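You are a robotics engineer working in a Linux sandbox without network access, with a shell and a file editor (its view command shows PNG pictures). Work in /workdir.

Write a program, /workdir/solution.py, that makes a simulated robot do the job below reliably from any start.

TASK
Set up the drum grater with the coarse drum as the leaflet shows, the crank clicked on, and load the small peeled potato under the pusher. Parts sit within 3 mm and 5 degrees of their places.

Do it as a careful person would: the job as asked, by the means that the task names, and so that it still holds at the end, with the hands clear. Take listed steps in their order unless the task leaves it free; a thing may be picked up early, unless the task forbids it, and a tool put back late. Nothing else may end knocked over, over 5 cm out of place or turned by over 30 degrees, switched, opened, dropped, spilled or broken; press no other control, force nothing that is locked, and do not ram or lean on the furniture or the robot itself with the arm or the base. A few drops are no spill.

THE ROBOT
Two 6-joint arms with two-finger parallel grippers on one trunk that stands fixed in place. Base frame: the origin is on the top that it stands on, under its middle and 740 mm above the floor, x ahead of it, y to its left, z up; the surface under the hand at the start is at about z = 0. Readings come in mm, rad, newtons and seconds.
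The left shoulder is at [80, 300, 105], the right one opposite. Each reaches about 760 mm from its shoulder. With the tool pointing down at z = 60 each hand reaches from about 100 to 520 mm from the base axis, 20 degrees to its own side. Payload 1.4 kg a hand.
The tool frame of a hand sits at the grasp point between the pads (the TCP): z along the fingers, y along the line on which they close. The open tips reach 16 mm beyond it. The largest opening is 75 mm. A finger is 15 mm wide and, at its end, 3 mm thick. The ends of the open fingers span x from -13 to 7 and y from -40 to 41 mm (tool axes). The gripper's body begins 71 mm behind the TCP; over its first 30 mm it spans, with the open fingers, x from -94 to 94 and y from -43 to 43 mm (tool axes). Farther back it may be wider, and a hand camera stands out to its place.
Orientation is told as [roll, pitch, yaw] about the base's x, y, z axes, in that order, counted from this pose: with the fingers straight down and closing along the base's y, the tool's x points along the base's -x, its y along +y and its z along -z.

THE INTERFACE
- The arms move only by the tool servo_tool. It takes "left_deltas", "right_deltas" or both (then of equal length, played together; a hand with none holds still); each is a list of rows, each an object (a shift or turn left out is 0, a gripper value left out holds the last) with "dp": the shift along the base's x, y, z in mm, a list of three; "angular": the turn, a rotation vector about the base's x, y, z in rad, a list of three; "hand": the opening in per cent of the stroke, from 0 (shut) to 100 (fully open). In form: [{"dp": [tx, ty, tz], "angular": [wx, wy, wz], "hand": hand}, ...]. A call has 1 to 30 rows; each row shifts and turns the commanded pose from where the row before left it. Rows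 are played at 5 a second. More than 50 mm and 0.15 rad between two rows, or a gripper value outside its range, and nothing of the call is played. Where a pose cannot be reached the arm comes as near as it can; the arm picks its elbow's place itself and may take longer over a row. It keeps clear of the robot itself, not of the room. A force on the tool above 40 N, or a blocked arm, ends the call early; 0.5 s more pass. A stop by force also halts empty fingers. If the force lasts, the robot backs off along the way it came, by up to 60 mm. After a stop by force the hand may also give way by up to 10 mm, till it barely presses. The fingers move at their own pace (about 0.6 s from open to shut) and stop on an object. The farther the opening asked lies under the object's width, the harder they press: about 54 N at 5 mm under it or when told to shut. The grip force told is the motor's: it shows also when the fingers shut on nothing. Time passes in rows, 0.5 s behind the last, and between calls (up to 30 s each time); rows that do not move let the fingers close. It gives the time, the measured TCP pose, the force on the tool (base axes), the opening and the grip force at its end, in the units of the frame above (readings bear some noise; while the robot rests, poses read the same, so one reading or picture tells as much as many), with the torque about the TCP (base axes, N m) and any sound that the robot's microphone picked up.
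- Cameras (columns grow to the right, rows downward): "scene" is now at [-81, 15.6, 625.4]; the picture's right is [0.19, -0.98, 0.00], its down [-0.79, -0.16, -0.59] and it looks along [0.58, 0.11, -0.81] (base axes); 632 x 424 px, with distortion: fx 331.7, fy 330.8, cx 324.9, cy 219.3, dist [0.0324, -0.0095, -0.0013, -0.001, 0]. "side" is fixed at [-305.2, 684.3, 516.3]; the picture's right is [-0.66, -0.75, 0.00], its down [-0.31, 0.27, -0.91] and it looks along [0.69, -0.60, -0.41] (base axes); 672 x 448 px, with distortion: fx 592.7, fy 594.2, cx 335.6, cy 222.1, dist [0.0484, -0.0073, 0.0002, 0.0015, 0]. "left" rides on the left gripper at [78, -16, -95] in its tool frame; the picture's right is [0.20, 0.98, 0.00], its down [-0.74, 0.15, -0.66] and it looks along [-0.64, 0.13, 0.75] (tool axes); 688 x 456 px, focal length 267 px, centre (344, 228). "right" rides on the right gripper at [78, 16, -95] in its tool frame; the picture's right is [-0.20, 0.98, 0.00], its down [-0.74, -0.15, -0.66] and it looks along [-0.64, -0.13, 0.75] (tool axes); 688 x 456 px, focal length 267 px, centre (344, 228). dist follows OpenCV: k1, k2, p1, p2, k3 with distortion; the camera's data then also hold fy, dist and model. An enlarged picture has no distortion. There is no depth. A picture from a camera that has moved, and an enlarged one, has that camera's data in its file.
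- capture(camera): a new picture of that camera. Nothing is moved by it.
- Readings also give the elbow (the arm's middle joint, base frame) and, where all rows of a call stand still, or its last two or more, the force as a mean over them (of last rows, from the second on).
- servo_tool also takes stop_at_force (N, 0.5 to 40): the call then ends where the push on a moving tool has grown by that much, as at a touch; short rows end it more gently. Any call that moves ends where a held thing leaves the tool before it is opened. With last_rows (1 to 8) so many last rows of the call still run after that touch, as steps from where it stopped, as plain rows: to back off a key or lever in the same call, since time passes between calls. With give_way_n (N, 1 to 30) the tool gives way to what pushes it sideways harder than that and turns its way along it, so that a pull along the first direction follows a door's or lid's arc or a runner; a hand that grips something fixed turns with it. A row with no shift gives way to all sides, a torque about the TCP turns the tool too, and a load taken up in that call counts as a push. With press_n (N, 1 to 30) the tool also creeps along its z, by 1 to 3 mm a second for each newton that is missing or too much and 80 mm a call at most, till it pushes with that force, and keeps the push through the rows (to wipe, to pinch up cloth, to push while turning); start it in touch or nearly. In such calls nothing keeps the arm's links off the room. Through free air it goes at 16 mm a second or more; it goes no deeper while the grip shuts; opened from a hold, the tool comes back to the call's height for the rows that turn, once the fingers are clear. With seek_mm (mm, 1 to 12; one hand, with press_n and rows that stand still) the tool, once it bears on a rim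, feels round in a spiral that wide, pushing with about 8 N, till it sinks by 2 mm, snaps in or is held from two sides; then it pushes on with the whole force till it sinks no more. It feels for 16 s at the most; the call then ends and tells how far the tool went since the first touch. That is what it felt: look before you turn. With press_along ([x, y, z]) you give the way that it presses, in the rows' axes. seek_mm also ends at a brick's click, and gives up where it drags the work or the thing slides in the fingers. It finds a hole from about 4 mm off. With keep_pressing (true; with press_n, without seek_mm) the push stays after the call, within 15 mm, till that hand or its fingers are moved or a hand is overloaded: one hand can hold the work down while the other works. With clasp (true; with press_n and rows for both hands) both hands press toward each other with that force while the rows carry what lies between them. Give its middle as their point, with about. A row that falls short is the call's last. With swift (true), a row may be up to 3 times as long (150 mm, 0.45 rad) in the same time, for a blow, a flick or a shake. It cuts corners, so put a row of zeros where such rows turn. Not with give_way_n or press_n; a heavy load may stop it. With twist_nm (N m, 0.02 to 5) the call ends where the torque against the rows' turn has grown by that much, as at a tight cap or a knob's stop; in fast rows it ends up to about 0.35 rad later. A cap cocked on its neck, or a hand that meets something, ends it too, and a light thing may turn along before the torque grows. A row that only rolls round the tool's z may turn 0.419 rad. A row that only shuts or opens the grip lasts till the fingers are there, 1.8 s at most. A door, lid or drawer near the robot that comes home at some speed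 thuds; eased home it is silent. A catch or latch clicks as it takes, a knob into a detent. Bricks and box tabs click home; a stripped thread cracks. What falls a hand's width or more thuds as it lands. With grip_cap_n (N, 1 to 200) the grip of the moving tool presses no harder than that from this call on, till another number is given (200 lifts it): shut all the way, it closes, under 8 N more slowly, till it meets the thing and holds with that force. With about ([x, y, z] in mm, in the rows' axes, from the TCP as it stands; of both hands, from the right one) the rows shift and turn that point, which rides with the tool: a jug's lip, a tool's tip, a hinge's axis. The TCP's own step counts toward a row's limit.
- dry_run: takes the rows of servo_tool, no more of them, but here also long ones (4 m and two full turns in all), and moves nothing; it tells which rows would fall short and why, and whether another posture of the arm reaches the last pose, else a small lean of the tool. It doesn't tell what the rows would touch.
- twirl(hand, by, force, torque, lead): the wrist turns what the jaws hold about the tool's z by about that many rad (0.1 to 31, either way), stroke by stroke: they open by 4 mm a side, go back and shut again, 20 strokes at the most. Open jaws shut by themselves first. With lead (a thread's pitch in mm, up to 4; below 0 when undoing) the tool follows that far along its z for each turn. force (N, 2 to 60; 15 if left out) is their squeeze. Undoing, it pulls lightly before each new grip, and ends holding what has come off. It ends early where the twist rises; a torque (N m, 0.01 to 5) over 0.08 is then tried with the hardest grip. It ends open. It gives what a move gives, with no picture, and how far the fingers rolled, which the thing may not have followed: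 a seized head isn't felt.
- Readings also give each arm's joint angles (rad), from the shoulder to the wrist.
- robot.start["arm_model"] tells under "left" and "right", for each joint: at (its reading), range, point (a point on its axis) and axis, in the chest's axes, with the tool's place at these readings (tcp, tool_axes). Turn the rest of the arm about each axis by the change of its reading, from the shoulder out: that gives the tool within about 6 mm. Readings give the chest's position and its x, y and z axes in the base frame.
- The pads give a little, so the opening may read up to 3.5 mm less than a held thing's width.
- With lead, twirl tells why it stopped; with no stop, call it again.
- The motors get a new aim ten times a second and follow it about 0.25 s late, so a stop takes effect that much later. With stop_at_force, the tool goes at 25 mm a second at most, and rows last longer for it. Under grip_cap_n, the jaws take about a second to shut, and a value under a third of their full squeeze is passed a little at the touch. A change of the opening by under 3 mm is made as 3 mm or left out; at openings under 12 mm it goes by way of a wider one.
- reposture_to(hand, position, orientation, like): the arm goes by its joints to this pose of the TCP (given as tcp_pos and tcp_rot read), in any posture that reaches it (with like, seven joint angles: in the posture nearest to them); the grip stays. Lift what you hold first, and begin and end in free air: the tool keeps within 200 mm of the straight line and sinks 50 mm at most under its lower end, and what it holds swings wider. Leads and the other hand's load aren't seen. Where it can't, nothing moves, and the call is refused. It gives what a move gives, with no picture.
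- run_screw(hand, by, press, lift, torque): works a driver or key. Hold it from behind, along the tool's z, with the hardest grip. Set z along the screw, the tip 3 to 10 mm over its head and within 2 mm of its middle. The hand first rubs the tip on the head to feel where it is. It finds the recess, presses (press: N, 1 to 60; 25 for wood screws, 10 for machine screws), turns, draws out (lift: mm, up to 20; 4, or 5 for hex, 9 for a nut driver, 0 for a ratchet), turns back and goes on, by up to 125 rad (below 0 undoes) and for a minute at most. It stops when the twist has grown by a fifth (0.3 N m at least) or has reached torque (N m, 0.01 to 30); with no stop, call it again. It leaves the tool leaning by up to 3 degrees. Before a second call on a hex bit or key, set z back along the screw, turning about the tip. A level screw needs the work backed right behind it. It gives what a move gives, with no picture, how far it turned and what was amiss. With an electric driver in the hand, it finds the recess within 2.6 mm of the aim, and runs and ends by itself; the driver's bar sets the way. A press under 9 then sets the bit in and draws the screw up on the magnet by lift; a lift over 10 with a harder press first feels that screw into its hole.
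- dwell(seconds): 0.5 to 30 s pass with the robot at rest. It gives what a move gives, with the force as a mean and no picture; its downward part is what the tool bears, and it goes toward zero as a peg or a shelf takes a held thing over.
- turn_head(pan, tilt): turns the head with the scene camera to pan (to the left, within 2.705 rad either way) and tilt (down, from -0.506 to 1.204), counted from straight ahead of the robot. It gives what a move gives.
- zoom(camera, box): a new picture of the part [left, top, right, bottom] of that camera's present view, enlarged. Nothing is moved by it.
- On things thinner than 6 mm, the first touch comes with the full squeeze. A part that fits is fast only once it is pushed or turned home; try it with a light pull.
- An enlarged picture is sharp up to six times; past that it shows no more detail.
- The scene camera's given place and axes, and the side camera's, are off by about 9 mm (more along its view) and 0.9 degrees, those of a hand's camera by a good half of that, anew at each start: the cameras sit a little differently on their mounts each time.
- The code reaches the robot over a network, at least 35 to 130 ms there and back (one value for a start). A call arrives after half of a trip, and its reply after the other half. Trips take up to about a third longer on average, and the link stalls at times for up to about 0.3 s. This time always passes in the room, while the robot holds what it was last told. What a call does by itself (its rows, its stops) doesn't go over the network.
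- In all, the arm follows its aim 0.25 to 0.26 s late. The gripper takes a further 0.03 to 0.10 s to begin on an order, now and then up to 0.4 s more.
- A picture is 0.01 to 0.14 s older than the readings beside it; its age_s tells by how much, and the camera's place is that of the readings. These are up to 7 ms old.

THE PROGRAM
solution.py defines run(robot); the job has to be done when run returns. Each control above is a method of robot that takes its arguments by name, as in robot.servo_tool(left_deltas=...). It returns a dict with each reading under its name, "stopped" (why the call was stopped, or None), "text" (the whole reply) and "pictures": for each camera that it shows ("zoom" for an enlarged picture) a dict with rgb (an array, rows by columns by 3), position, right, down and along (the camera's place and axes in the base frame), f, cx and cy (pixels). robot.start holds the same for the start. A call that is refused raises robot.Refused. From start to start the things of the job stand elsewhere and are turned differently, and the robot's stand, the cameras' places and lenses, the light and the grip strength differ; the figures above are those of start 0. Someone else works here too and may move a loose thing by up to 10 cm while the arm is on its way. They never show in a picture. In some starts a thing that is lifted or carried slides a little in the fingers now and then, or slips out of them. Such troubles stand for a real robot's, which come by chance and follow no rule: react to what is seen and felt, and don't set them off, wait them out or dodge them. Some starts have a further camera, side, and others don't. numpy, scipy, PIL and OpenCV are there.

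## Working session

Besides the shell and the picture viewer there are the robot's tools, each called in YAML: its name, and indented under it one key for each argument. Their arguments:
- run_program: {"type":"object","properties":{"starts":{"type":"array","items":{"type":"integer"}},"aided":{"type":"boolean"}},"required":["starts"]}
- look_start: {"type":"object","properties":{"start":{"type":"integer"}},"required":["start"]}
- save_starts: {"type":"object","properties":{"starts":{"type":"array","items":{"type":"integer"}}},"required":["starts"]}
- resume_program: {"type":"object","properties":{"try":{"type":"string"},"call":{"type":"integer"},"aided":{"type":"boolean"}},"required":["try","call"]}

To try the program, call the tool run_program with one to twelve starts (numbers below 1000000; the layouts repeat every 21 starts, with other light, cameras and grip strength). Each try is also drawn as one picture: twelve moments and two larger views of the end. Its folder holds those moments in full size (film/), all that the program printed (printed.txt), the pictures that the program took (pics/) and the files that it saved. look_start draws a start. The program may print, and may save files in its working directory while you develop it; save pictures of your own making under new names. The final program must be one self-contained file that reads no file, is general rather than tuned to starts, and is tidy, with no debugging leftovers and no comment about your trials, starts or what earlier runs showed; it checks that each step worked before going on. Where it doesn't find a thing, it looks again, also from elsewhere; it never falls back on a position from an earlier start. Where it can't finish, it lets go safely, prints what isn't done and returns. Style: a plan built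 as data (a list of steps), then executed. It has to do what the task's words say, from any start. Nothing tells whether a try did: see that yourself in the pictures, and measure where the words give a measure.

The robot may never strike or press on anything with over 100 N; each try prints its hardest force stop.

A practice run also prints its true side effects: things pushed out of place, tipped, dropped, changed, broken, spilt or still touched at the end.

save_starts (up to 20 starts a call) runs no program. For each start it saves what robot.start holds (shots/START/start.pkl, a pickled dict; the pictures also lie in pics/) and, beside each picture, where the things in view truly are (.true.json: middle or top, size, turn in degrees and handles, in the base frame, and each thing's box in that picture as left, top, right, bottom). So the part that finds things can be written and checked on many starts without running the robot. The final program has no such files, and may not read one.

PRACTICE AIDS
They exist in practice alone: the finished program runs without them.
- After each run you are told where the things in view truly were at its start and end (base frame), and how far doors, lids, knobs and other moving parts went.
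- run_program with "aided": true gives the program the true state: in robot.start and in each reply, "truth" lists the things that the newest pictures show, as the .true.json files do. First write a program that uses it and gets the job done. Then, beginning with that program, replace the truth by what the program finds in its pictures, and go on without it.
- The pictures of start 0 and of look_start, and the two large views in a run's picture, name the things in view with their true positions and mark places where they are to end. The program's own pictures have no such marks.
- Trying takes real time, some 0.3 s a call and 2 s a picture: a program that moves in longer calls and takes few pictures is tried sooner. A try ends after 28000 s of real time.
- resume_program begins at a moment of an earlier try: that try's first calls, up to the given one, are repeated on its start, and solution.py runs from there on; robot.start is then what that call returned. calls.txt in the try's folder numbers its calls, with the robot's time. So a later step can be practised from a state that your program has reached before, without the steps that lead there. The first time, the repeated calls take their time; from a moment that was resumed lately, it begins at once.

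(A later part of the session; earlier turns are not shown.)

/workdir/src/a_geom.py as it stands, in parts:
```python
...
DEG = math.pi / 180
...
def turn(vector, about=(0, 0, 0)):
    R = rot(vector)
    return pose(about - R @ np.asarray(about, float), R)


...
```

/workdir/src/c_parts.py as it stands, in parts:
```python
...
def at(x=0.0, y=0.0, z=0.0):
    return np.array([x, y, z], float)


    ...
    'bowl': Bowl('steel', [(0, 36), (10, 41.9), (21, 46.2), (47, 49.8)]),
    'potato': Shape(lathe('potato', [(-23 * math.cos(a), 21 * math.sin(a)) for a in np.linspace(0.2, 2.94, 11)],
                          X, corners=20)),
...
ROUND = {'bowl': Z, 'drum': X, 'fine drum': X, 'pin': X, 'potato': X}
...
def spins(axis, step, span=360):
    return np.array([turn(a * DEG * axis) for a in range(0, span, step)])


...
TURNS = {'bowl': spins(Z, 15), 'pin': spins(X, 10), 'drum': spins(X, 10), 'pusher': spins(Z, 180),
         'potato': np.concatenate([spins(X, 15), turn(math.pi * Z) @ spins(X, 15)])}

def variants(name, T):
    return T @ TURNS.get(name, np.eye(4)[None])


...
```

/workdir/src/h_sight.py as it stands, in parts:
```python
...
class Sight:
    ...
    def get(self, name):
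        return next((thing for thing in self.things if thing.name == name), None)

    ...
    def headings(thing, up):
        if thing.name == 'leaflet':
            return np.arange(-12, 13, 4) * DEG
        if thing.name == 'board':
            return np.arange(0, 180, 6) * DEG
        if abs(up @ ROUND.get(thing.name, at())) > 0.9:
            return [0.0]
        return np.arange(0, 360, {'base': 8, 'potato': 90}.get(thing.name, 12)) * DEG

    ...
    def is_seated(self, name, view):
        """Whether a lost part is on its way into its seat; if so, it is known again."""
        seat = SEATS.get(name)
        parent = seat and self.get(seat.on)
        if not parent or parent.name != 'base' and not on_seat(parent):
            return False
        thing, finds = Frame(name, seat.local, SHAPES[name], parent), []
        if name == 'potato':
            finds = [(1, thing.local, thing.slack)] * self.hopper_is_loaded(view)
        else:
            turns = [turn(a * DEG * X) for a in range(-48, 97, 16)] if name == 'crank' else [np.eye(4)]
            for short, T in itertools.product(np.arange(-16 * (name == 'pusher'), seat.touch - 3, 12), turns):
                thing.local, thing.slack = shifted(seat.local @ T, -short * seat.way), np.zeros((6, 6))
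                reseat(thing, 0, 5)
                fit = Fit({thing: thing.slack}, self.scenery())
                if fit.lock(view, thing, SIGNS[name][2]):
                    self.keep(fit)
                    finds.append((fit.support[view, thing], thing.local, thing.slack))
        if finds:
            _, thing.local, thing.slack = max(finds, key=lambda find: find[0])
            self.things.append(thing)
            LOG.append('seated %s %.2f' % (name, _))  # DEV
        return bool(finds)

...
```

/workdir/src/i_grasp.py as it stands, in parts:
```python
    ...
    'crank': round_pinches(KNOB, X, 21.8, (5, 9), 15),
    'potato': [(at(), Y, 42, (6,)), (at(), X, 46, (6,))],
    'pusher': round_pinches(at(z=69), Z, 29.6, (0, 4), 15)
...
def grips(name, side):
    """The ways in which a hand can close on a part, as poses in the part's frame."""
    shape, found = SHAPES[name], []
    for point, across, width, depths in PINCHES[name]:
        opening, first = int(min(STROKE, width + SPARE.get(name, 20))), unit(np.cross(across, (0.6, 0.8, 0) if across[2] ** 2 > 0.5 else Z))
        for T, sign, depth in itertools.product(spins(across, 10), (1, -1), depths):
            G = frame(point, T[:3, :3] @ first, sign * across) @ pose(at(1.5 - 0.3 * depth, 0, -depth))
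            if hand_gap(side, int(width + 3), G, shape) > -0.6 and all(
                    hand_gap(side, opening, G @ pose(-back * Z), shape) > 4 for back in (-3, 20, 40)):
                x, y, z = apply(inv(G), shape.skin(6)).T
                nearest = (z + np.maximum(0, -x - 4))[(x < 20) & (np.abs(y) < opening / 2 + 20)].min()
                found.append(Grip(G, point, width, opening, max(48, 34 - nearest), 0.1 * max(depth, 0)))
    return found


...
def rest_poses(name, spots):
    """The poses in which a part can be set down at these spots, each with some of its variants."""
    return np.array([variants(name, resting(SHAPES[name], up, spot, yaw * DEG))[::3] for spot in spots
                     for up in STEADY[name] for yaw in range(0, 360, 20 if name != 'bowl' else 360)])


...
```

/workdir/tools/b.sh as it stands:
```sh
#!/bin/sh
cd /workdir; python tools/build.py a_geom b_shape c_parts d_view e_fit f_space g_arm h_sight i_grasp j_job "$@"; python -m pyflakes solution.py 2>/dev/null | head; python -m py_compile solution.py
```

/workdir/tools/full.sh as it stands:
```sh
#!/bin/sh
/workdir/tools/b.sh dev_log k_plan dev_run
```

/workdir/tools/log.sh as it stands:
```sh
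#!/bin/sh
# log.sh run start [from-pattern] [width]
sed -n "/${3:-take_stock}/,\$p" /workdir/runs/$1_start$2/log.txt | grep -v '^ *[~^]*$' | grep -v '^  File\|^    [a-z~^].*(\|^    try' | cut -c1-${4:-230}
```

```bash
cd /workdir; python - <<'E'
import re
def sub(f,a,b,n=1):
    s=open(f).read(); assert s.count(a)>=1,(f,a); open(f,'w').write(s.replace(a,b))
sub('src/c_parts.py',"(-23 * math.cos(a), 21 * math.sin(a))","(-21.6 * math.cos(a), 21.6 * math.sin(a))")
sub('src/c_parts.py',"""'potato': np.concatenate([spins(X, 15), turn(math.pi * Z) @ spins(X, 15)])}""",
"""'potato': np.array([A @ turn(a * DEG * X) @ B for A in spins(Z, 20, 180) for a in range(-60, 61, 20)
                             for B in spins(Y, 15)])}""")
sub('src/i_grasp.py',"[(at(), Y, 42, (6,)), (at(), X, 46, (6,))]","[(at(), Y, 42.5, (6,))]")
sub('src/i_grasp.py',"itertools.product(spins(across, 10), (1, -1), depths)","itertools.product(spins(across, 360 if name == 'potato' else 10), (1, -1), depths)")
sub('src/i_grasp.py',"""    if name == 'potato':
        angles = np.arange(-90, 90, 30) * DEG
        return (np.concatenate([variants(name, T @ turn(a * Z)) for a in angles]),
                np.repeat(np.abs(angles), len(TURNS[name])), back)
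""","")
sub('src/i_grasp.py',"range(0, 360, 20 if name != 'bowl' else 360)","range(0, 360, 360 if name in ('bowl', 'potato') else 20)")
sub('src/h_sight.py',"""        if abs(up @ ROUND.get(thing.name, at())) > 0.9:
            return [0.0]
        return np.arange(0, 360, {'base': 8, 'potato': 90}.get(thing.name, 12)) * DEG""","""        if thing.name == 'potato' or abs(up @ ROUND.get(thing.name, at())) > 0.9:
            return [0.0]
        return np.arange(0, 360, 8 if thing.name == 'base' else 12) * DEG""")
E
cd tools; export OMP_NUM_THREADS=1; V=1 python t8.py 0,2,9 270 | grep -A1 potato;  V=1 python t8.py 1,8,12 255 | grep -A1 potato; ./full.sh
```

```text
   potato  left [0. 0. 0.] w42 z[-0.  -0.5 -0.8] x[-0.  -0.8  0.5] room 0.42 cost [2.7 3.  3. ]
        -> z[ 0.3 -0.9  0. ] x[ 0.  0. -1.] room 0.56 extra 0.0 0.3s
--
   potato  left [0. 0. 0.] w42 z[ 0.1 -0.5 -0.8] x[ 0.1 -0.8  0.5] room 0.42 cost [2.5 3.  3. ]
        -> z[ 0.3 -0.9  0. ] x[ 0.  0. -1.] room 0.57 extra 0.0 0.3s
--
   potato  left [0. 0. 0.] w42 z[ 0.3  0.3 -0.9] x[-0.6 -0.7 -0.5] room 0.62 cost [2.1 2.1 3. ]
        -> z[ 0.3 -0.9  0. ] x[ 0.  0. -1.] room 0.57 extra 0.0 0.3s
   potato  left [0. 0. 0.] w42 z[ 0.3 -0.1 -1. ] x[-0.9  0.3 -0.3] room 0.76 cost [2.3 2.5 2.9]
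        -> z[ 0.3 -0.9  0. ] x[ 0.  0. -1.] room 0.95 extra 0.0 0.3s
--
   potato  left [0. 0. 0.] w42 z[-0.2  0.  -1. ] x[-0.9  0.2  0.2] room 0.47 cost [2.5 2.9 2.9]
        -> z[ 0.3 -0.9  0. ] x[ 0.  0. -1.] room 0.98 extra 0.0 0.2s
--
   potato  left [0. 0. 0.] w42 z[ 0.3 -0.  -0.9] x[-0.9  0.  -0.3] room 0.63 cost [2.1 2.1 2.9]
        -> z[ 0.3 -0.9  0. ] x[ 0.  0. -1.] room 0.97 extra 0.0 0.3s
```

run_program:
  starts: [0,1,2,6]

```text
start 0: the program ran to its end; ended at 1318 s after 1104 calls; force stops 0; side effects: none; picture: runs/023_start0/film.png
truly, at the start (base frame, mm): drum grater base middle [289.0, 38.0, 52.0], turned 10.0 degrees; small steel bowl middle [406.0, 346.0, 35.0], turned -90.0 degrees; grater housing middle [433.0, -146.0, 88.0], turned -128.0 degrees; locking pin middle [282.0, -155.0, 31.0], turned -79.0 degrees; coarse grating drum middle [303.0, 216.0, 41.0], turned 91.0 degrees; small peeled potato middle [190.0, 336.0, 20.0], turned 83.0 degrees; potato pusher middle [398.0, -300.0, 47.0], turned -83.0 degrees; grater crank middle [315.0, -275.0, 21.0], turned 7.0 degrees; fine grating drum middle [408.0, 216.0, 41.0], turned 91.0 degrees; drum board middle [358.0, 274.0, 12.0], turned -90.0 degrees; housing board middle [361.0, -211.0, 13.0], turned -83.0 degrees; drum grater leaflet middle [602.0, 294.0, 133.0], turned -93.0 degrees; sev press leaflet middle [607.0, -173.0, 133.0], turned -90.0 degrees; orange napkin middle [324.0, 519.0, 17.0], its own corners [[425.0, 587.0, 1.0], [378.0, 512.0, 1.0], [258.0, 430.0, 1.0], [213.0, 533.0, 1.0]], 28% lying open
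truly, at the end (base frame, mm): drum grater base middle [294.0, 34.0, 52.0], turned -89.0 degrees; small steel bowl middle [295.0, 70.0, 38.0], turned -101.0 degrees; grater housing middle [295.0, -10.0, 158.0], turned -88.0 degrees; locking pin middle [290.0, -12.0, 91.0], turned -88.0 degrees; coarse grating drum middle [295.0, -14.0, 141.0], turned -176.0 degrees; small peeled potato middle [299.0, -14.0, 190.0], turned 64.0 degrees; potato pusher middle [294.0, -11.0, 249.0], turned -88.0 degrees; grater crank middle [299.0, -80.0, 116.0], turned -26.0 degrees; orange napkin middle [324.0, 519.0, 17.0], its own corners [[425.0, 587.0, 1.0], [378.0, 512.0, 1.0], [258.0, 430.0, 1.0], [213.0, 533.0, 1.0]], 28% lying open
Trouble: the base is not where it was.
Trouble: the potato lies otherwise than it seemed.
Not done: push the pin home.

start 1: the program did not end by itself; ended at 281 s after 234 calls; force stops 0; side effects: none; picture: runs/023_start1/film.png
truly, at the start (base frame, mm): drum grater base middle [211.0, -136.0, 52.0], turned -21.0 degrees; small steel bowl middle [356.0, 196.0, 35.0], turned -90.0 degrees; grater housing middle [375.0, -325.0, 88.0], turned -78.0 degrees; locking pin middle [231.0, -310.0, 31.0], turned -88.0 degrees; coarse grating drum middle [253.0, 66.0, 41.0], turned 90.0 degrees; small peeled potato middle [173.0, 69.0, 23.0], turned -172.0 degrees; potato pusher middle [354.0, -474.0, 47.0], turned -118.0 degrees; grater crank middle [244.0, -433.0, 21.0], turned -2.0 degrees; orange napkin middle [274.0, 369.0, 17.0], its own corners [[375.0, 437.0, 1.0], [328.0, 362.0, 1.0], [208.0, 280.0, 1.0], [163.0, 383.0, 1.0]], 28% lying open; drum grater leaflet middle [549.0, 140.0, 133.0], turned -89.0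 degrees; drum board middle [308.0, 124.0, 12.0], turned -90.0 degrees; fine grating drum middle [358.0, 66.0, 41.0], turned 90.0 degrees; housing board middle [300.0, -376.0, 13.0], turned -92.0 degrees
truly, at the end (base frame, mm): drum grater base middle [245.0, -124.0, 52.0], turned -92.0 degrees; small steel bowl middle [245.0, -90.0, 38.0], turned -106.0 degrees; grater housing middle [243.0, -169.0, 158.0], turned -92.0 degrees; locking pin middle [231.0, -310.0, 31.0], turned -88.0 degrees; coarse grating drum middle [253.0, 66.0, 41.0], turned 90.0 degrees; small peeled potato middle [173.0, 69.0, 23.0], turned -172.0 degrees; potato pusher middle [354.0, -474.0, 47.0], turned -118.0 degrees; grater crank middle [244.0, -433.0, 21.0], turned -2.0 degrees; housing board middle [300.0, -376.0, 13.0], turned -92.0 degrees; orange napkin middle [274.0, 369.0, 17.0], its own corners [[375.0, 437.0, 1.0], [328.0, 362.0, 1.0], [208.0, 280.0, 1.0], [163.0, 383.0, 1.0]], 28% lying open

start 2: the program ran to its end; ended at 588 s after 405 calls; force stops 0; side effects: dg pin is still touched; picture: runs/023_start2/film.png
truly, at the start (base frame, mm): drum grater base middle [216.0, 25.0, 52.0], turned 21.0 degrees; small steel bowl middle [306.0, 346.0, 35.0], turned -90.0 degrees; grater housing middle [341.0, -181.0, 88.0], turned -57.0 degrees; locking pin middle [187.0, -165.0, 31.0], turned -87.0 degrees; coarse grating drum middle [203.0, 216.0, 41.0], turned 90.0 degrees; small peeled potato middle [196.0, 344.0, 31.0], turned -70.0 degrees; potato pusher middle [341.0, -385.0, 42.0], turned 131.0 degrees; grater crank middle [204.0, -288.0, 21.0], turned 0.0 degrees; drum grater leaflet middle [521.0, 268.0, 133.0], turned -91.0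 degrees; fine grating drum middle [308.0, 216.0, 41.0], turned 90.0 degrees; sev press leaflet middle [507.0, -173.0, 133.0], turned -90.0 degrees; drum board middle [258.0, 274.0, 12.0], turned -90.0 degrees; housing board middle [258.0, -230.0, 13.0], turned -90.0 degrees; orange napkin middle [224.0, 519.0, 17.0], its own corners [[325.0, 587.0, 1.0], [278.0, 512.0, 1.0], [158.0, 430.0, 1.0], [113.0, 533.0, 1.0]], 28% lying open
truly, at the end (base frame, mm): drum grater base middle [245.0, 23.0, 52.0], turned -90.0 degrees; small steel bowl middle [245.0, 59.0, 38.0], turned -117.0 degrees; grater housing middle [245.0, -21.0, 158.0], turned -90.0 degrees; locking pin middle [174.0, -20.0, 93.0], turned -90.0 degrees; coarse grating drum middle [203.0, 216.0, 41.0], turned 90.0 degrees; small peeled potato middle [196.0, 344.0, 31.0], turned -70.0 degrees; potato pusher middle [341.0, -385.0, 42.0], turned 131.0 degrees; grater crank middle [204.0, -288.0, 21.0], turned 0.0 degrees; housing board middle [258.0, -230.0, 13.0], turned -90.0 degrees; fine grating drum middle [308.0, 216.0, 41.0], turned 90.0 degrees; drum board middle [258.0, 274.0, 12.0], turned -90.0 degrees; sev press leaflet middle [507.0, -173.0, 133.0], turned -90.0 degrees
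truly, parts that move: window handle turns from 0 (shut) to 90 (open) degrees: 0 at the start, 0 to 0 on the way, 0 at the end
Trouble: a move ended early: left hand out of reach, approached as far as the arm can: row 9 (row 9: the arm would meet the robot's body; short by 5.0 mm and 0.0 rad).
Trouble: a move ended early: left hand out of reach, approached as far as the arm can: row 7 (row 7: the arm would meet the robot's body; short by 5.0 mm and 0.0 rad).
Trouble: a move ended early: left hand out of reach, approached as far as the arm can: row 6 (row 6: the arm would meet the robot's body; short by 4.0 mm and 0.0 rad).
Trouble: a move ended early: left hand out of reach, approached as far as the arm can: row 7 (row 7: the arm would meet the robot's body; short by 5.0 mm and 0.0 rad).
Trouble: a move ended early: left hand out of reach, approached as far as the arm can: row 21 (row 21: the arm can't take that pose from this posture; short by 11.0 mm and 0.035 rad).
^^^^^^^^^^^^^^^^^
  File "solution.py", line 1700, in look
    fit, wanted = match([slacks, wider], self.scenery(), views, things, around)
                  ~~~~~^^^^^^^^^^^^^^^^^^^^^^^^^^^^^^^^^^^^^^^^^^^^^^^^^^^^^^^^
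  File "solution.py", line 2377, in match
    r=_match(slacks,scenery,views,things,around); LAST[0]=r[0]; return r
  File "solution.py", line 977, in match
    least = min([fit.support[pair] for pair in wanted], default=1) * (fit.u @ fit.u < 45)
                 ~~~~~~~~~~~^^^^^^
KeyError: (<<run_path>.View object at 0x7fc956b26cb0>, <<run_path>.Frame object at 0x7fc96dd152d0>)

start 6: the program ran to its end; ended at 1584 s after 1331 calls; force stops 0; side effects: none; picture: runs/023_start6/film.png
truly, at the start (base frame, mm): drum grater base middle [280.0, -124.0, 52.0], turned -87.0 degrees; small steel bowl middle [356.0, 196.0, 35.0], turned -90.0 degrees; grater housing middle [414.0, -216.0, 31.0], turned 15.0 degrees; locking pin middle [232.0, -330.0, 31.0], turned -88.0 degrees; coarse grating drum middle [253.0, 66.0, 41.0], turned 90.0 degrees; small peeled potato middle [163.0, 200.0, 21.0], turned 114.0 degrees; potato pusher middle [388.0, -474.0, 47.0], turned 162.0 degrees; grater crank middle [247.0, -453.0, 21.0], turned -1.0 degrees; orange napkin middle [274.0, 369.0, 17.0], its own corners [[375.0, 437.0, 1.0], [328.0, 362.0, 1.0], [208.0, 280.0, 1.0], [163.0, 383.0, 1.0]], 28% lying open; sev press leaflet middle [584.0, -326.0, 133.0], turned -90.0 degrees; housing board middle [302.0, -396.0, 13.0], turned -91.0 degrees; drum grater leaflet middle [558.0, 183.0, 133.0], turned -87.0 degrees; drum board middle [308.0, 124.0, 12.0], turned -90.0 degrees; fine grating drum middle [358.0, 66.0, 41.0], turned 90.0 degrees
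truly, at the end (base frame, mm): drum grater base middle [283.0, -125.0, 52.0], turned -85.0 degrees; small steel bowl middle [281.0, -90.0, 38.0], turned -68.0 degrees; grater housing middle [287.0, -170.0, 158.0], turned -85.0 degrees; locking pin middle [282.0, -170.0, 91.0], turned -85.0 degrees; coarse grating drum middle [288.0, -174.0, 141.0], turned 4.0 degrees; small peeled potato middle [163.0, 200.0, 21.0], turned 114.0 degrees; potato pusher middle [388.0, -474.0, 47.0], turned 162.0 degrees; grater crank middle [247.0, -453.0, 21.0], turned -1.0 degrees; housing board middle [302.0, -396.0, 13.0], turned -91.0 degrees; orange napkin middle [274.0, 369.0, 17.0], its own corners [[375.0, 437.0, 1.0], [328.0, 362.0, 1.0], [208.0, 280.0, 1.0], [163.0, 383.0, 1.0]], 28% lying open
Trouble: the bowl is not where it was.
Trouble: a move ended early: stopped in row 3 (left hand): the held thing left the tool; the commanded pose is now the measured one.
Trouble: the bowl is not where it was.
Trouble: no hand can bring the pin to its place.
Trouble: no hand can bring the crank to its place.
Trouble: no hand can bring the crank to its place.
Trouble: no hand can bring the crank to its place.
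Trouble: no hand can bring the crank to its place.
Trouble: no hand can bring the crank to its place.
Trouble: no hand can bring the crank to its place.
Not done: centre the bowl in its ring.
Not done: push the pin home.
Not done: push the crank on the shaft.
Not done: click the crank home.
Not done: hang the crank straight down.
Not done: load the potato.
Not done: set the pusher in the hopper.
Not done: ease the pusher down on the potato.
```

```bash
cd /workdir; ls runs/023_start1 | head -30 | tr '\n' ' '; tail -5 runs/023_start1/printed.txt; tail -8 runs/023_start1/log.txt | cut -c1-250; tail -3 runs/023_start1/calls.txt | cut -c1-200; free -m; du -sh runs; df -h /workdir | tail -1
```

```text
calls.txt film film.png log.txt look002.pkl look003.pkl look004.pkl look005.pkl look006.pkl look007.pkl look009.pkl look010.pkl look011.pkl look012.pkl look013.pkl look014.pkl look015.pkl look016.pkl look018.pkl look019.pkl look020.pkl look021.pkl look022.pkl look023.pkl look024.pkl look025.pkl look026.pkl look027.pkl pics printed.txt     [199 243s 255r] look 26 s:boa80,boa78,bas63,hou74,bow66 l:hou65 | hou 0.1/0.0 bas 0.5/0.1
    . off 0.4 0.6 34.9/0/-0 30.4/0/0 26.7/0/-1 24.0/0/-0 18.7/0/-1 12.3/0/-0 6.7/0/-0 3.9/0/0 3.8/1/2 3.5/2/3 3.2/3/6 2.8/4/7 2.4/5/7 2.1/7/6 1.1/7/7 1.1/7/7 left -4.0
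  [215 259s 272r] let_go left base
  [221 266s 278r] look 27 s:boa78,boa79,bas66,hou75,bow61 l:hou83 | hou 2.8/0.6 bas 1.1/0.4
[221 266s 278r] take_stock
  . boa82 boa75 bas66 fin60 dru64 pus66 pot73 cra68 pin62 hou74 bow68
  [234 280s 292r] survey 28 missing [] bas[245,-124,52] fin[357,67,42] hou<0.0 0.4 0.3> bow<1.1 1.8 0.3> dru[254,69,37] pus[356,-477,43] pot[172,69,23] cra[248,-438,13] pin[227,-306,38]
[234 280s 292r] fit pin
232 280.6 s zoom
233 280.7 s zoom
234 280.8 s zoom
               total        used        free      shared  buff/cache   available
Mem:            3984         346        3450          13         412        3638
Swap:              0           0           0
1.5G	runs
/dev/vda        252G  3.7G   78G   5% /
```

```bash
cd /workdir; tools/log.sh 023 0 take_stock 200 | grep -v '^ *\. (' | cut -c1-200 | head -170
```

```text
[13 12s 11r] take_stock
  [24 14s 60r] survey 1 missing [] bas[289,38,52] fin[409,217,40] hou[433,-146,89] bow[408,348,33] dru[302,217,41] pus[400,-301,45] pot[189,335,22] cra[314,-275,22] pin[281,-155,34]
[24 14s 61r] set_base base
  [30 50s 82r] look 2 s:boa73,boa65,bas0 l:boa66,boa84,bas0 | bas 2.8/2.2
  [30 50s 82r] TROUBLE the base is not where it was
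[30 50s 82r] take_stock
  . boa75 boa68 bas1 fin62 hou78 bow74 dru66 pus61 pot75 cra54 pin56
  [46 65s 99r] survey 3 missing [] fin[407,217,41] hou[432,-146,89] bow[408,348,32] dru[302,216,42] pus[401,-302,43] pot[189,335,23] cra[313,-274,23] pin[279,-154,36] bas[382,4,52]
[46 65s 99r] set_base base
  [53 85s 110r] look 4 s:boa52,boa50,bas54 l:boa76,bas69 | bas 0.9/0.4
  [58 89s 113r] look 5 s:boa51,boa37,bas55 l:boa78,bas69 | bas 0.6/0.1
  [63 94s 117r] look 6 s:boa52,boa36,bas53 l:boa64,bas67 | bas 1.0/0.1
  . opening 47.8 [-9.  1. -1.][-1. -0. 33.] [-15.   3.  -1.][ -3.  -0. 157.] [-13.   4.  -1.][ -4.   0. 230.] [-10.   5.  -1.][ -5.   0. 248.] [-7.  5. -1.][ -6.   1. 233.] [-4.  5. -0.][ -7.   1. 238
  [88 129s 155r] let_go left
  [93 135s 161r] look 7 s:boa59,boa50,bas59 l:boa83,bas78 | bas 1.7/1.5
[96 148s 168r] take_stock
  . boa75 boa67 fin61 hou76 bow74 dru67 pus60 pot75 cra55 pin58 bas63
  [106 148s 174r] survey 8 missing [] fin[407,217,41] hou[432,-146,89] bow[408,348,32] dru[302,216,42] pus[402,-302,42] pot[188,334,24] cra[313,-274,24] pin[279,-154,36] bas[294,34,52]
[106 148s 174r] fit bowl
  . [1.3 1.3 1.3]
  [106 148s 174r] pick left bowl grip([48.  0. 36.] w2 back57)
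    [111 161s 182r] look 9 s:bow75 l:bow78 | bow 7.2/1.1
    [119 167s 186r] look 10 s:bow76 l:bow77 | bow 0.5/0.2
    [123 171s 189r] look 11 s:bow76 l:bow76 | bow 1.1/0.2
    . opening 4.4
    [127 176s 195r] look 12 s:bow63 l:bow79 | bow 5.4/4.3
  [127 176s 195r] insert left
    [131 186s 206r] look 13 s:boa61,bas51,bow66 l:boa73,bas51,bow60 | bow 1.8/4.6 bas 1.7/0.3
    [135 189s 209r] look 14 s:boa57,bas53,bow58 l:bas49,bow63 | bow 0.1/0.3 bas 0.6/0.3
    . off 0.8 0.1 (0.6) (1.3) (0.7) (0.3)
    [141 193s 215r] look 15 s:boa57,bas52,bow57 l:boa70,bas44,bow61 | bow 0.2/0.1 bas 0.4/0.3
    . off 0.2 0.2 7.5/0/1 6.1/0/0 3.4/0/1 1.8/0/3 1.7/0/3 left 1.6
  [146 199s 220r] let_go left base
  [151 204s 224r] look 16 s:boa59,bas55,bow60 l:boa59,bas51,bow68 | bow 3.6/0.7 bas 2.2/0.5
[151 204s 224r] take_stock
  . boa74 boa68 fin62 hou77 dru66 pus62 pot74 cra54 pin59 bas55 bow68
  [164 214s 235r] survey 17 missing [] fin[407,217,42] hou[432,-146,89] bow<1.8 2.5 0.7> dru[301,216,42] pus[402,-303,41] pot[188,334,25] cra[312,-274,24] pin[279,-154,37] bas[294,34,52]
[164 214s 235r] fit bowl
  . [1.3 1.3 1.3]
  [164 214s 235r] pick right bowl grip([48.  0. 36.] w2 back62)
    [169 229s 243r] look 18 r:boa67,bas48,bow57 | bow 7.6/1.4
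    [170 229s 244r] look 19 r:bas53,bow67 | bow 0.9/0.4
    [178 236s 248r] look 20 r:bas56,bow69 | bow 1.3/0.2
    [183 241s 251r] look 21 r:bas47,bow64 | bow 1.6/0.1
    [185 242s 253r] look 22 r:bas43,bow64 | bow 0.4/0.1
    . opening 4.6
    [188 247s 257r] look 23 r:bas44,bow64 | bow 1.6/2.1
  [188 247s 257r] insert right
    [192 250s 262r] look 24 s:bas48,bow57 r:boa75,bas43,bow50 | bow 0.9/0.5 bas 4.0/0.6
    [201 257s 270r] look 25 s:bas50,bow53 r:boa71,bas45,bow50 | bow 0.1/0.6 bas 1.6/0.1
    . off 1.6 0.7 (0.7) (0.8) (1.6) (1.1) (1.1) (0.9) (1.3)
    [210 264s 278r] look 26 s:bas52,bow50 r:boa63,bas43,bow48 | bow 0.1/0.4 bas 0.4/0.5
    . off 1.0 0.7 (1.3) (1.1) (1.2) (0.8)
    [215 268s 283r] look 27 s:bas52,bow50 r:boa67,bas40,bow48 | bow 0.1/0.3 bas 0.4/0.1
    . off 1.0 0.6 (1.2) (1.5) (0.6) (0.6) (0.5)
    [221 272s 289r] look 28 s:bas54,bow51 r:boa65,bas40,bow49 | bow 0.1/0.0 bas 0.5/0.1
    . off 0.3 0.3 6.6/0/-0 0.8/0/-0 1.2/1/-0 left -0.2
  [224 276s 293r] let_go right base
  [229 282s 299r] look 29 s:bas54,bow26 r:boa70,bas42,bow61 | bow 4.1/1.0 bas 3.2/0.8
[229 282s 299r] take_stock
  . boa75 boa68 fin62 hou76 dru66 pus63 pot75 cra55 pin59 bas55 bow64
  [242 295s 312r] survey 30 missing [] fin[407,216,42] hou[432,-147,89] bow<0.6 0.7 0.6> dru[301,216,43] pus[402,-303,41] pot[187,333,26] cra[312,-274,24] pin[279,-154,37] bas[294,34,52]
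[242 295s 312r] fit housing
  . [1.1 1.2 1.3]
  [242 295s 316r] pick right housing grip([  0.   0. 140.] w54 back71)
    [247 312s 325r] look 31 s:boa40,hou80 r:boa77,hou60 | hou 9.6/1.6
    [254 317s 329r] look 32 s:boa40,hou84 r:boa74,hou59 | hou 1.6/0.1
    [258 321s 333r] look 33 s:boa32,hou75 r:boa73,hou68 | hou 2.4/0.6
    [266 327s 337r] look 34 s:boa31,hou75 r:boa76,hou65 | hou 0.3/0.1
    . opening 53.6
    [270 332s 342r] look 35 s:boa37,hou77 r:boa72,hou62 | hou 0.7/0.3
  [270 332s 342r] insert right
    [274 337s 349r] look 36 s:boa59,boa67,bas54,hou88,bow64 r:hou77 | hou 0.5/0.5 bas 2.6/0.3
    [279 340s 353r] look 37 s:boa59,boa65,bas54,hou84,bow69 r:hou77 | hou 0.1/0.0 bas 0.3/0.1
    . off 0.3 0.3 (1.6) (1.1) (0.8)
    [283 343s 356r] look 38 s:boa60,boa66,bas57,hou86,bow68 r:hou78 | hou 0.1/0.1 bas 0.2/0.1
    . off 0.2 0.8 35.1/0/-1 32.7/0/-1 30.6/0/-0 28.2/0/-1 26.6/0/-1 24.1/0/-0 18.6/0/-1 13.2/0/-0 7.4/0/-1 5.1/0/3 4.1/1/4 3.9/2/4 4.1/3/7 3.6/4/6 3.3/5/9 3.0/5/8 left -2.1
  [299 360s 373r] let_go right base
  [305 367s 380r] look 39 s:boa66,boa62,bas55,hou90,bow64 r:boa61,hou77 | hou 3.4/1.5 bas 4.4/1.1
[305 367s 380r] take_stock
  . boa67 boa68 fin63 dru65 pus61 pot75 cra55 pin59 bas54 hou89 bow63
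  [317 379s 392r] survey 40 missing [] fin[407,217,42] hou<-0.3 0.6 0.3> bow<0.5 0.5 0.6> dru[301,216,43] pus[403,-303,41] pot[187,333,27] cra[313,-274,24] pin[280,-155,35] bas[295,34,52]
[317 379s 392r] fit pin
  . [2.8 4.  3.2]
  [317 379s 395r] pick left pin grip([9. 0. 0.] w18 back48)
    [325 408s 411r] look 41 s:boa41,hou88 l:boa91,pin69 | pin 3.9/0.8
    [328 409s 413r] look 42 s:boa40 l:boa89,pin69 | pin 1.0/0.4
    [340 420s 423r] look 43 l:boa89,pin63 | pin 8.2/7.0
    [352 431s 434r] look 44 l:boa93,pin63 | pin 3.2/0.3
    . opening 16.3
    [355 436s 439r] look 45 l:boa94,pin74 | pin 0.9/3.1
  [355 436s 439r] insert left
    [360 448s 454r] look 46 s:boa63,boa61,bas62,hou91,bow72,pin76 l:boa86,pin68 | pin 1.8/6.1 hou 4.1/1.4
    [369 455s 462r] look 47 s:boa62,boa59,bas64,hou90,bow72,pin77 l:boa84,pin66 | pin 0.1/0.5 hou 2.7/0.8
    . off 2.3 1.1 (4.1 F1) (3.0 F1) (3.2 F1) (1.7) (0.6) (0.9) (1.4)
    [378 461s 469r] look 48 s:boa63,boa62,bas64,hou90,bow73,pin76 l:boa85,hou90,pin67 | pin 0.4/0.2 hou 2.2/0.4
    . off 1.5 0.3 (1.5) (1.3) (2.0) (0.4)
    [383 464s 473r] look 49 s:boa62,boa62,bas62,hou91,bow73,pin71 l:boa83,hou90,pin67 | pin 0.2/0.1 hou 0.3/0.1
    . off 0.2 0.5 43.8/0/-0 41.0/0/1 38.5/0/1 37.8/1/2 32.9/0/0 30.1/0/1 27.1/0/1 24.8/0/2 22.9/0/1 20.2/0/1 17.3/0/2 14.9/0/2 12.7/0/1 10.3/0/1 7.9/0/0 5.7/0/0 2.9/0/2 left 0.0
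  [400 482s 495r] let_go left housing
  [405 487s 501r] look 50 s:boa49,boa60,hou91,bow77,pin69 l:boa81,hou84,pin65 | pin 0.8/3.8 hou 1.7/0.4
[405 487s 501r] take_stock
  . boa67 boa67 fin62 dru65 pus61 pot75 cra54 bas52 hou88 bow61 pin72
  [418 505s 518r] survey 51 missing [] fin[407,217,42] hou<0.1 0.5 0.4> bow<0.9 0.2 0.3> dru[301,216,43] pus[404,-304,42] pot[186,332,28] cra[314,-275,25] pin<18.9 1.8 1.3> bas[295,34,52]
[418 505s 518r] push_home pin
  [418 505s 518r] bear_on pin
    [425 527s 534r] look 52 s:bas52,hou90,bow56,pin50 r:hou70,bow88,pin76 | pin 5.1/1.7
    [434 534s 540r] look 53 s:bas54,hou91,bow55,pin66 r:bow86,pin58 | pin 2.7/1.9
    [438 538s 543r] look 54 r:hou82,pin71 | pin 2.4/2.6
  [438 538s 543r] push right pin 6
    . 30.8/0/1 25.1/0/1 18.3/0/1 12.0/0/2 7.3/0/4 6.9/1/5 6.5/2/5 6.3/3/7 6.1/4/7 5.9/5/8 5.6/5/9
  [455 557s 568r] look 55 s:boa42,boa56,hou90,bow72,pin71 r:hou69,bow73,pin81 | pin 3.3/2.1 hou 4.9/1.2
[455 557s 568r] take_stock
  . boa68 boa67 fin61 dru66 pus62 pot74 cra55 bas52 hou89 bow62 pin70
  [470 570s 584r] survey 56 missing [] fin[407,217,42] hou<-0.9 0.6 0.6> bow<0.5 0.5 0.6> dru[301,216,43] pus[405,-305,41] pot[186,331,30] cra[314,-275,25] pin<0.6 3.5 3.7> bas[295,34,52]
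[470 570s 584r] push_home pin
  [470 570s 584r] bear_on pin
    [478 593s 599r] look 57 s:boa46,hou92,bow54,pin75 l:pin73 | pin 6.5/2.7
    [486 598s 603r] look 58 s:boa46,hou91,bow63,pin77 l:pin75 | pin 1.4/0.7
    [495 606s 609r] look 59 s:boa41,hou87 l:pin73 | pin 2.5/1.3
    [503 611s 614r] look 60 s:boa41,hou87,bow77 l:pin73 | pin 0.8/0.2
  [503 611s 614r] push left pin 6
    . 12.7/0/2 8.8/0/4 8.3/1/4 8.0/2/5 7.8/3/7 7.6/3/6
  [514 622s 628r] look 61 s:boa46,boa49,hou90,bow68,pin78 l:hou60,bow64,pin83 | pin 1.2/1.2 hou 1.7/0.7
[514 622s 628r] take_stock
  . boa67 boa67 fin62 dru66 pus62 pot74 cra55 bas54 hou88 bow61 pin77
  [529 637s 643r] survey 62 missing [] fin[407,217,42] hou<-0.8 0.6 0.5> bow<-0.1 0.2 0.4> dru[301,216,43] pus[405,-305,41] pot[185,331,31] cra[314,-275,26] pin<1.2 2.7 4.0> bas[295,34,52]
[529 637s 643r] push_home pin
  [529 637s 643r] bear_on pin
    [536 656s 655r] look 63 s:boa44,hou92,bow59,pin76 l:pin73 | pin 3.3/1.7
    [543 660s 660r] look 64 s:boa44,hou90,bow71,pin73 l:pin74 | pin 1.6/0.8
    [551 667s 665r] look 65 s:boa42,hou88 l:pin73 | pin 2.5/1.7
  [551 667s 665r] push left pin 6
    . 13.2/0/2 9.2/0/3 8.9/1/3 8.5/2/4 8.7/3/6 8.4/3/6
  [562 679s 681r] look 66 s:boa44,boa51,hou90,bow77,pin73 l:hou60,bow64,pin85 | pin 0.6/1.5 hou 1.6/0.7
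[562 679s 681r] take_stock
  . boa68 boa67 fin62 dru67 pus62 pot74 cra55 bas56 hou89 bow62 pin77
  [579 698s 699r] survey 67 missing [] fin[407,216,42] hou<-0.6 0.7 0.5> bow<-0.8 0.7 0.5> dru[301,216,43] pus[405,-305,41] pot[185,330,32] cra[314,-275,26] pin<1.2 2.8 4.1> bas[295,34,52]
[579 698s 699r] push_home pin
  [579 698s 699r] bear_on pin
    [585 716s 710r] look 68 s:boa43,hou90,bow60,pin75 l:pin72 | pin 3.6/1.9
    [590 719s 713r] look 69 s:boa44,hou89,bow63,pin74 l:pin72 | pin 0.2/0.5
    [598 726s 718r] look 70 l:pin74 | pin 2.8/1.9
  [598 726s 718r] push left pin 6
    . 13.1/0/2 8.6/0/2 8.3/1/5 8.0/2/6 7.7/3/6 7.6/4/7 7.4/5/8 7.2/6/9 6.8/6/9
  [613 741s 737r] look 71 s:boa45,boa45,hou90,bow63,pin75 l:bas64,hou61,bow64,pin83 | pin 2.0/1.0 hou 1.9/1.3
[613 741s 737r] take_stock
  . boa68 boa67 fin61 dru67 pus62 pot74 cra56 bas54 hou90 bow61 pin75
  [628 756s 753r] survey 72 missing [] fin[407,216,42] hou<-0.7 1.0 0.3> bow<0.2 0.8 0.3> dru[301,216,44] pus[405,-305,41] pot[184,329,33] cra[314,-275,26] pin<1.2 2.6 3.7> bas[295,34,52]
[628 756s 753r] fit drum
  . [2.8 3.6 3.1]
  [628 756s 754r] pick left drum grip([4. 0. 0.] w59 back48)
    [633 772s 764r] look 73 s:boa54,dru64,bow89 l:boa74,boa81,dru56,bow77,pin72 | dru 5.2/1.2
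    [639 776s 767r] look 74 s:boa54,dru63,bow90 l:boa68,boa80,dru59,bow79,pin73 | dru 0.5/0.3
    [646 782s 772r] look 75 s:boa54,dru56,bow91 l:boa77,hou76,dru62,bow82,pin67 | dru 1.3/0.5
    . opening 58.2
    [650 787s 780r] look 76 s:boa47,dru60 l:boa74,hou81,dru66 | dru 0.5/1.0
  [650 787s 780r] insert left
    [655 794s 789r] look 77 s:boa41,boa48,hou90,dru55,bow65,pin82 l:hou81,dru72,bow77 | dru 3.8/4.5 hou 1.2/0.6
    [661 800s 796r] look 78 s:boa46,hou90,dru62,bow67,pin73 l:boa72,hou85,dru75,bow87,pin64 | dru 0.7/0.7 hou 1.7/0.6
    . off 2.3 0.5 (2.7 F1) (4.0 F2) (2.2 F1) (3.2 F1) (1.5) (2.5 F1) (1.5)
    [669 806s 803r] look 79 s:boa45,hou90,dru50,bow58,pin80 l:boa72,dru74,bow86 | dru 1.5/1.8 hou 1.3/0.2
    . off 3.0 1.5 (3.2 F1) (1.7) (1.9) (1.5) (1.0) (0.9)
    [676 811s 809r] look 80 s:boa45,hou91,dru50,bow59,pin71 l:boa72,dru73,bow87,pin60 | dru 0.5/0.5 hou 1.0/0.2
    . off 0.6 0.8 67.3/0/1 64.2/0/0 61.6/0/1 58.6/0/2 53.2/0/2 47.9/0/1 42.1/0/2 36.0/0/0 30.8/0/1 24.9/0/2 19.4/0/2 13.8/0/1 8.5/0/2 6.5/0/1 4.9/0/2 3.8/1/3 0.4/0/1 left 0.3
  [693 830s 837r] let_go left housing
  [698 835s 842r] look 81 s:boa43,hou91,dru73,bow68,pin71 l:boa72,bas72,hou81,dru80,bow89,pin76 | dru 1.7/1.1 hou 2.1/1.2
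[698 835s 842r] take_stock
  . boa68 boa67 fin63 pus63 pot74 cra55 bas52 hou87 bow63 dru73 pin77
  [710 846s 855r] survey 82 missing [] fin[407,216,42] hou<-0.7 0.7 1.3> bow<1.4 0.3 0.5> dru<11.8 0.5 0.3> pus[405,-305,41] pot[183,329,35] cra[314,-275,26] pin<0.9 3.1 3.7> bas[294,34,52]
```

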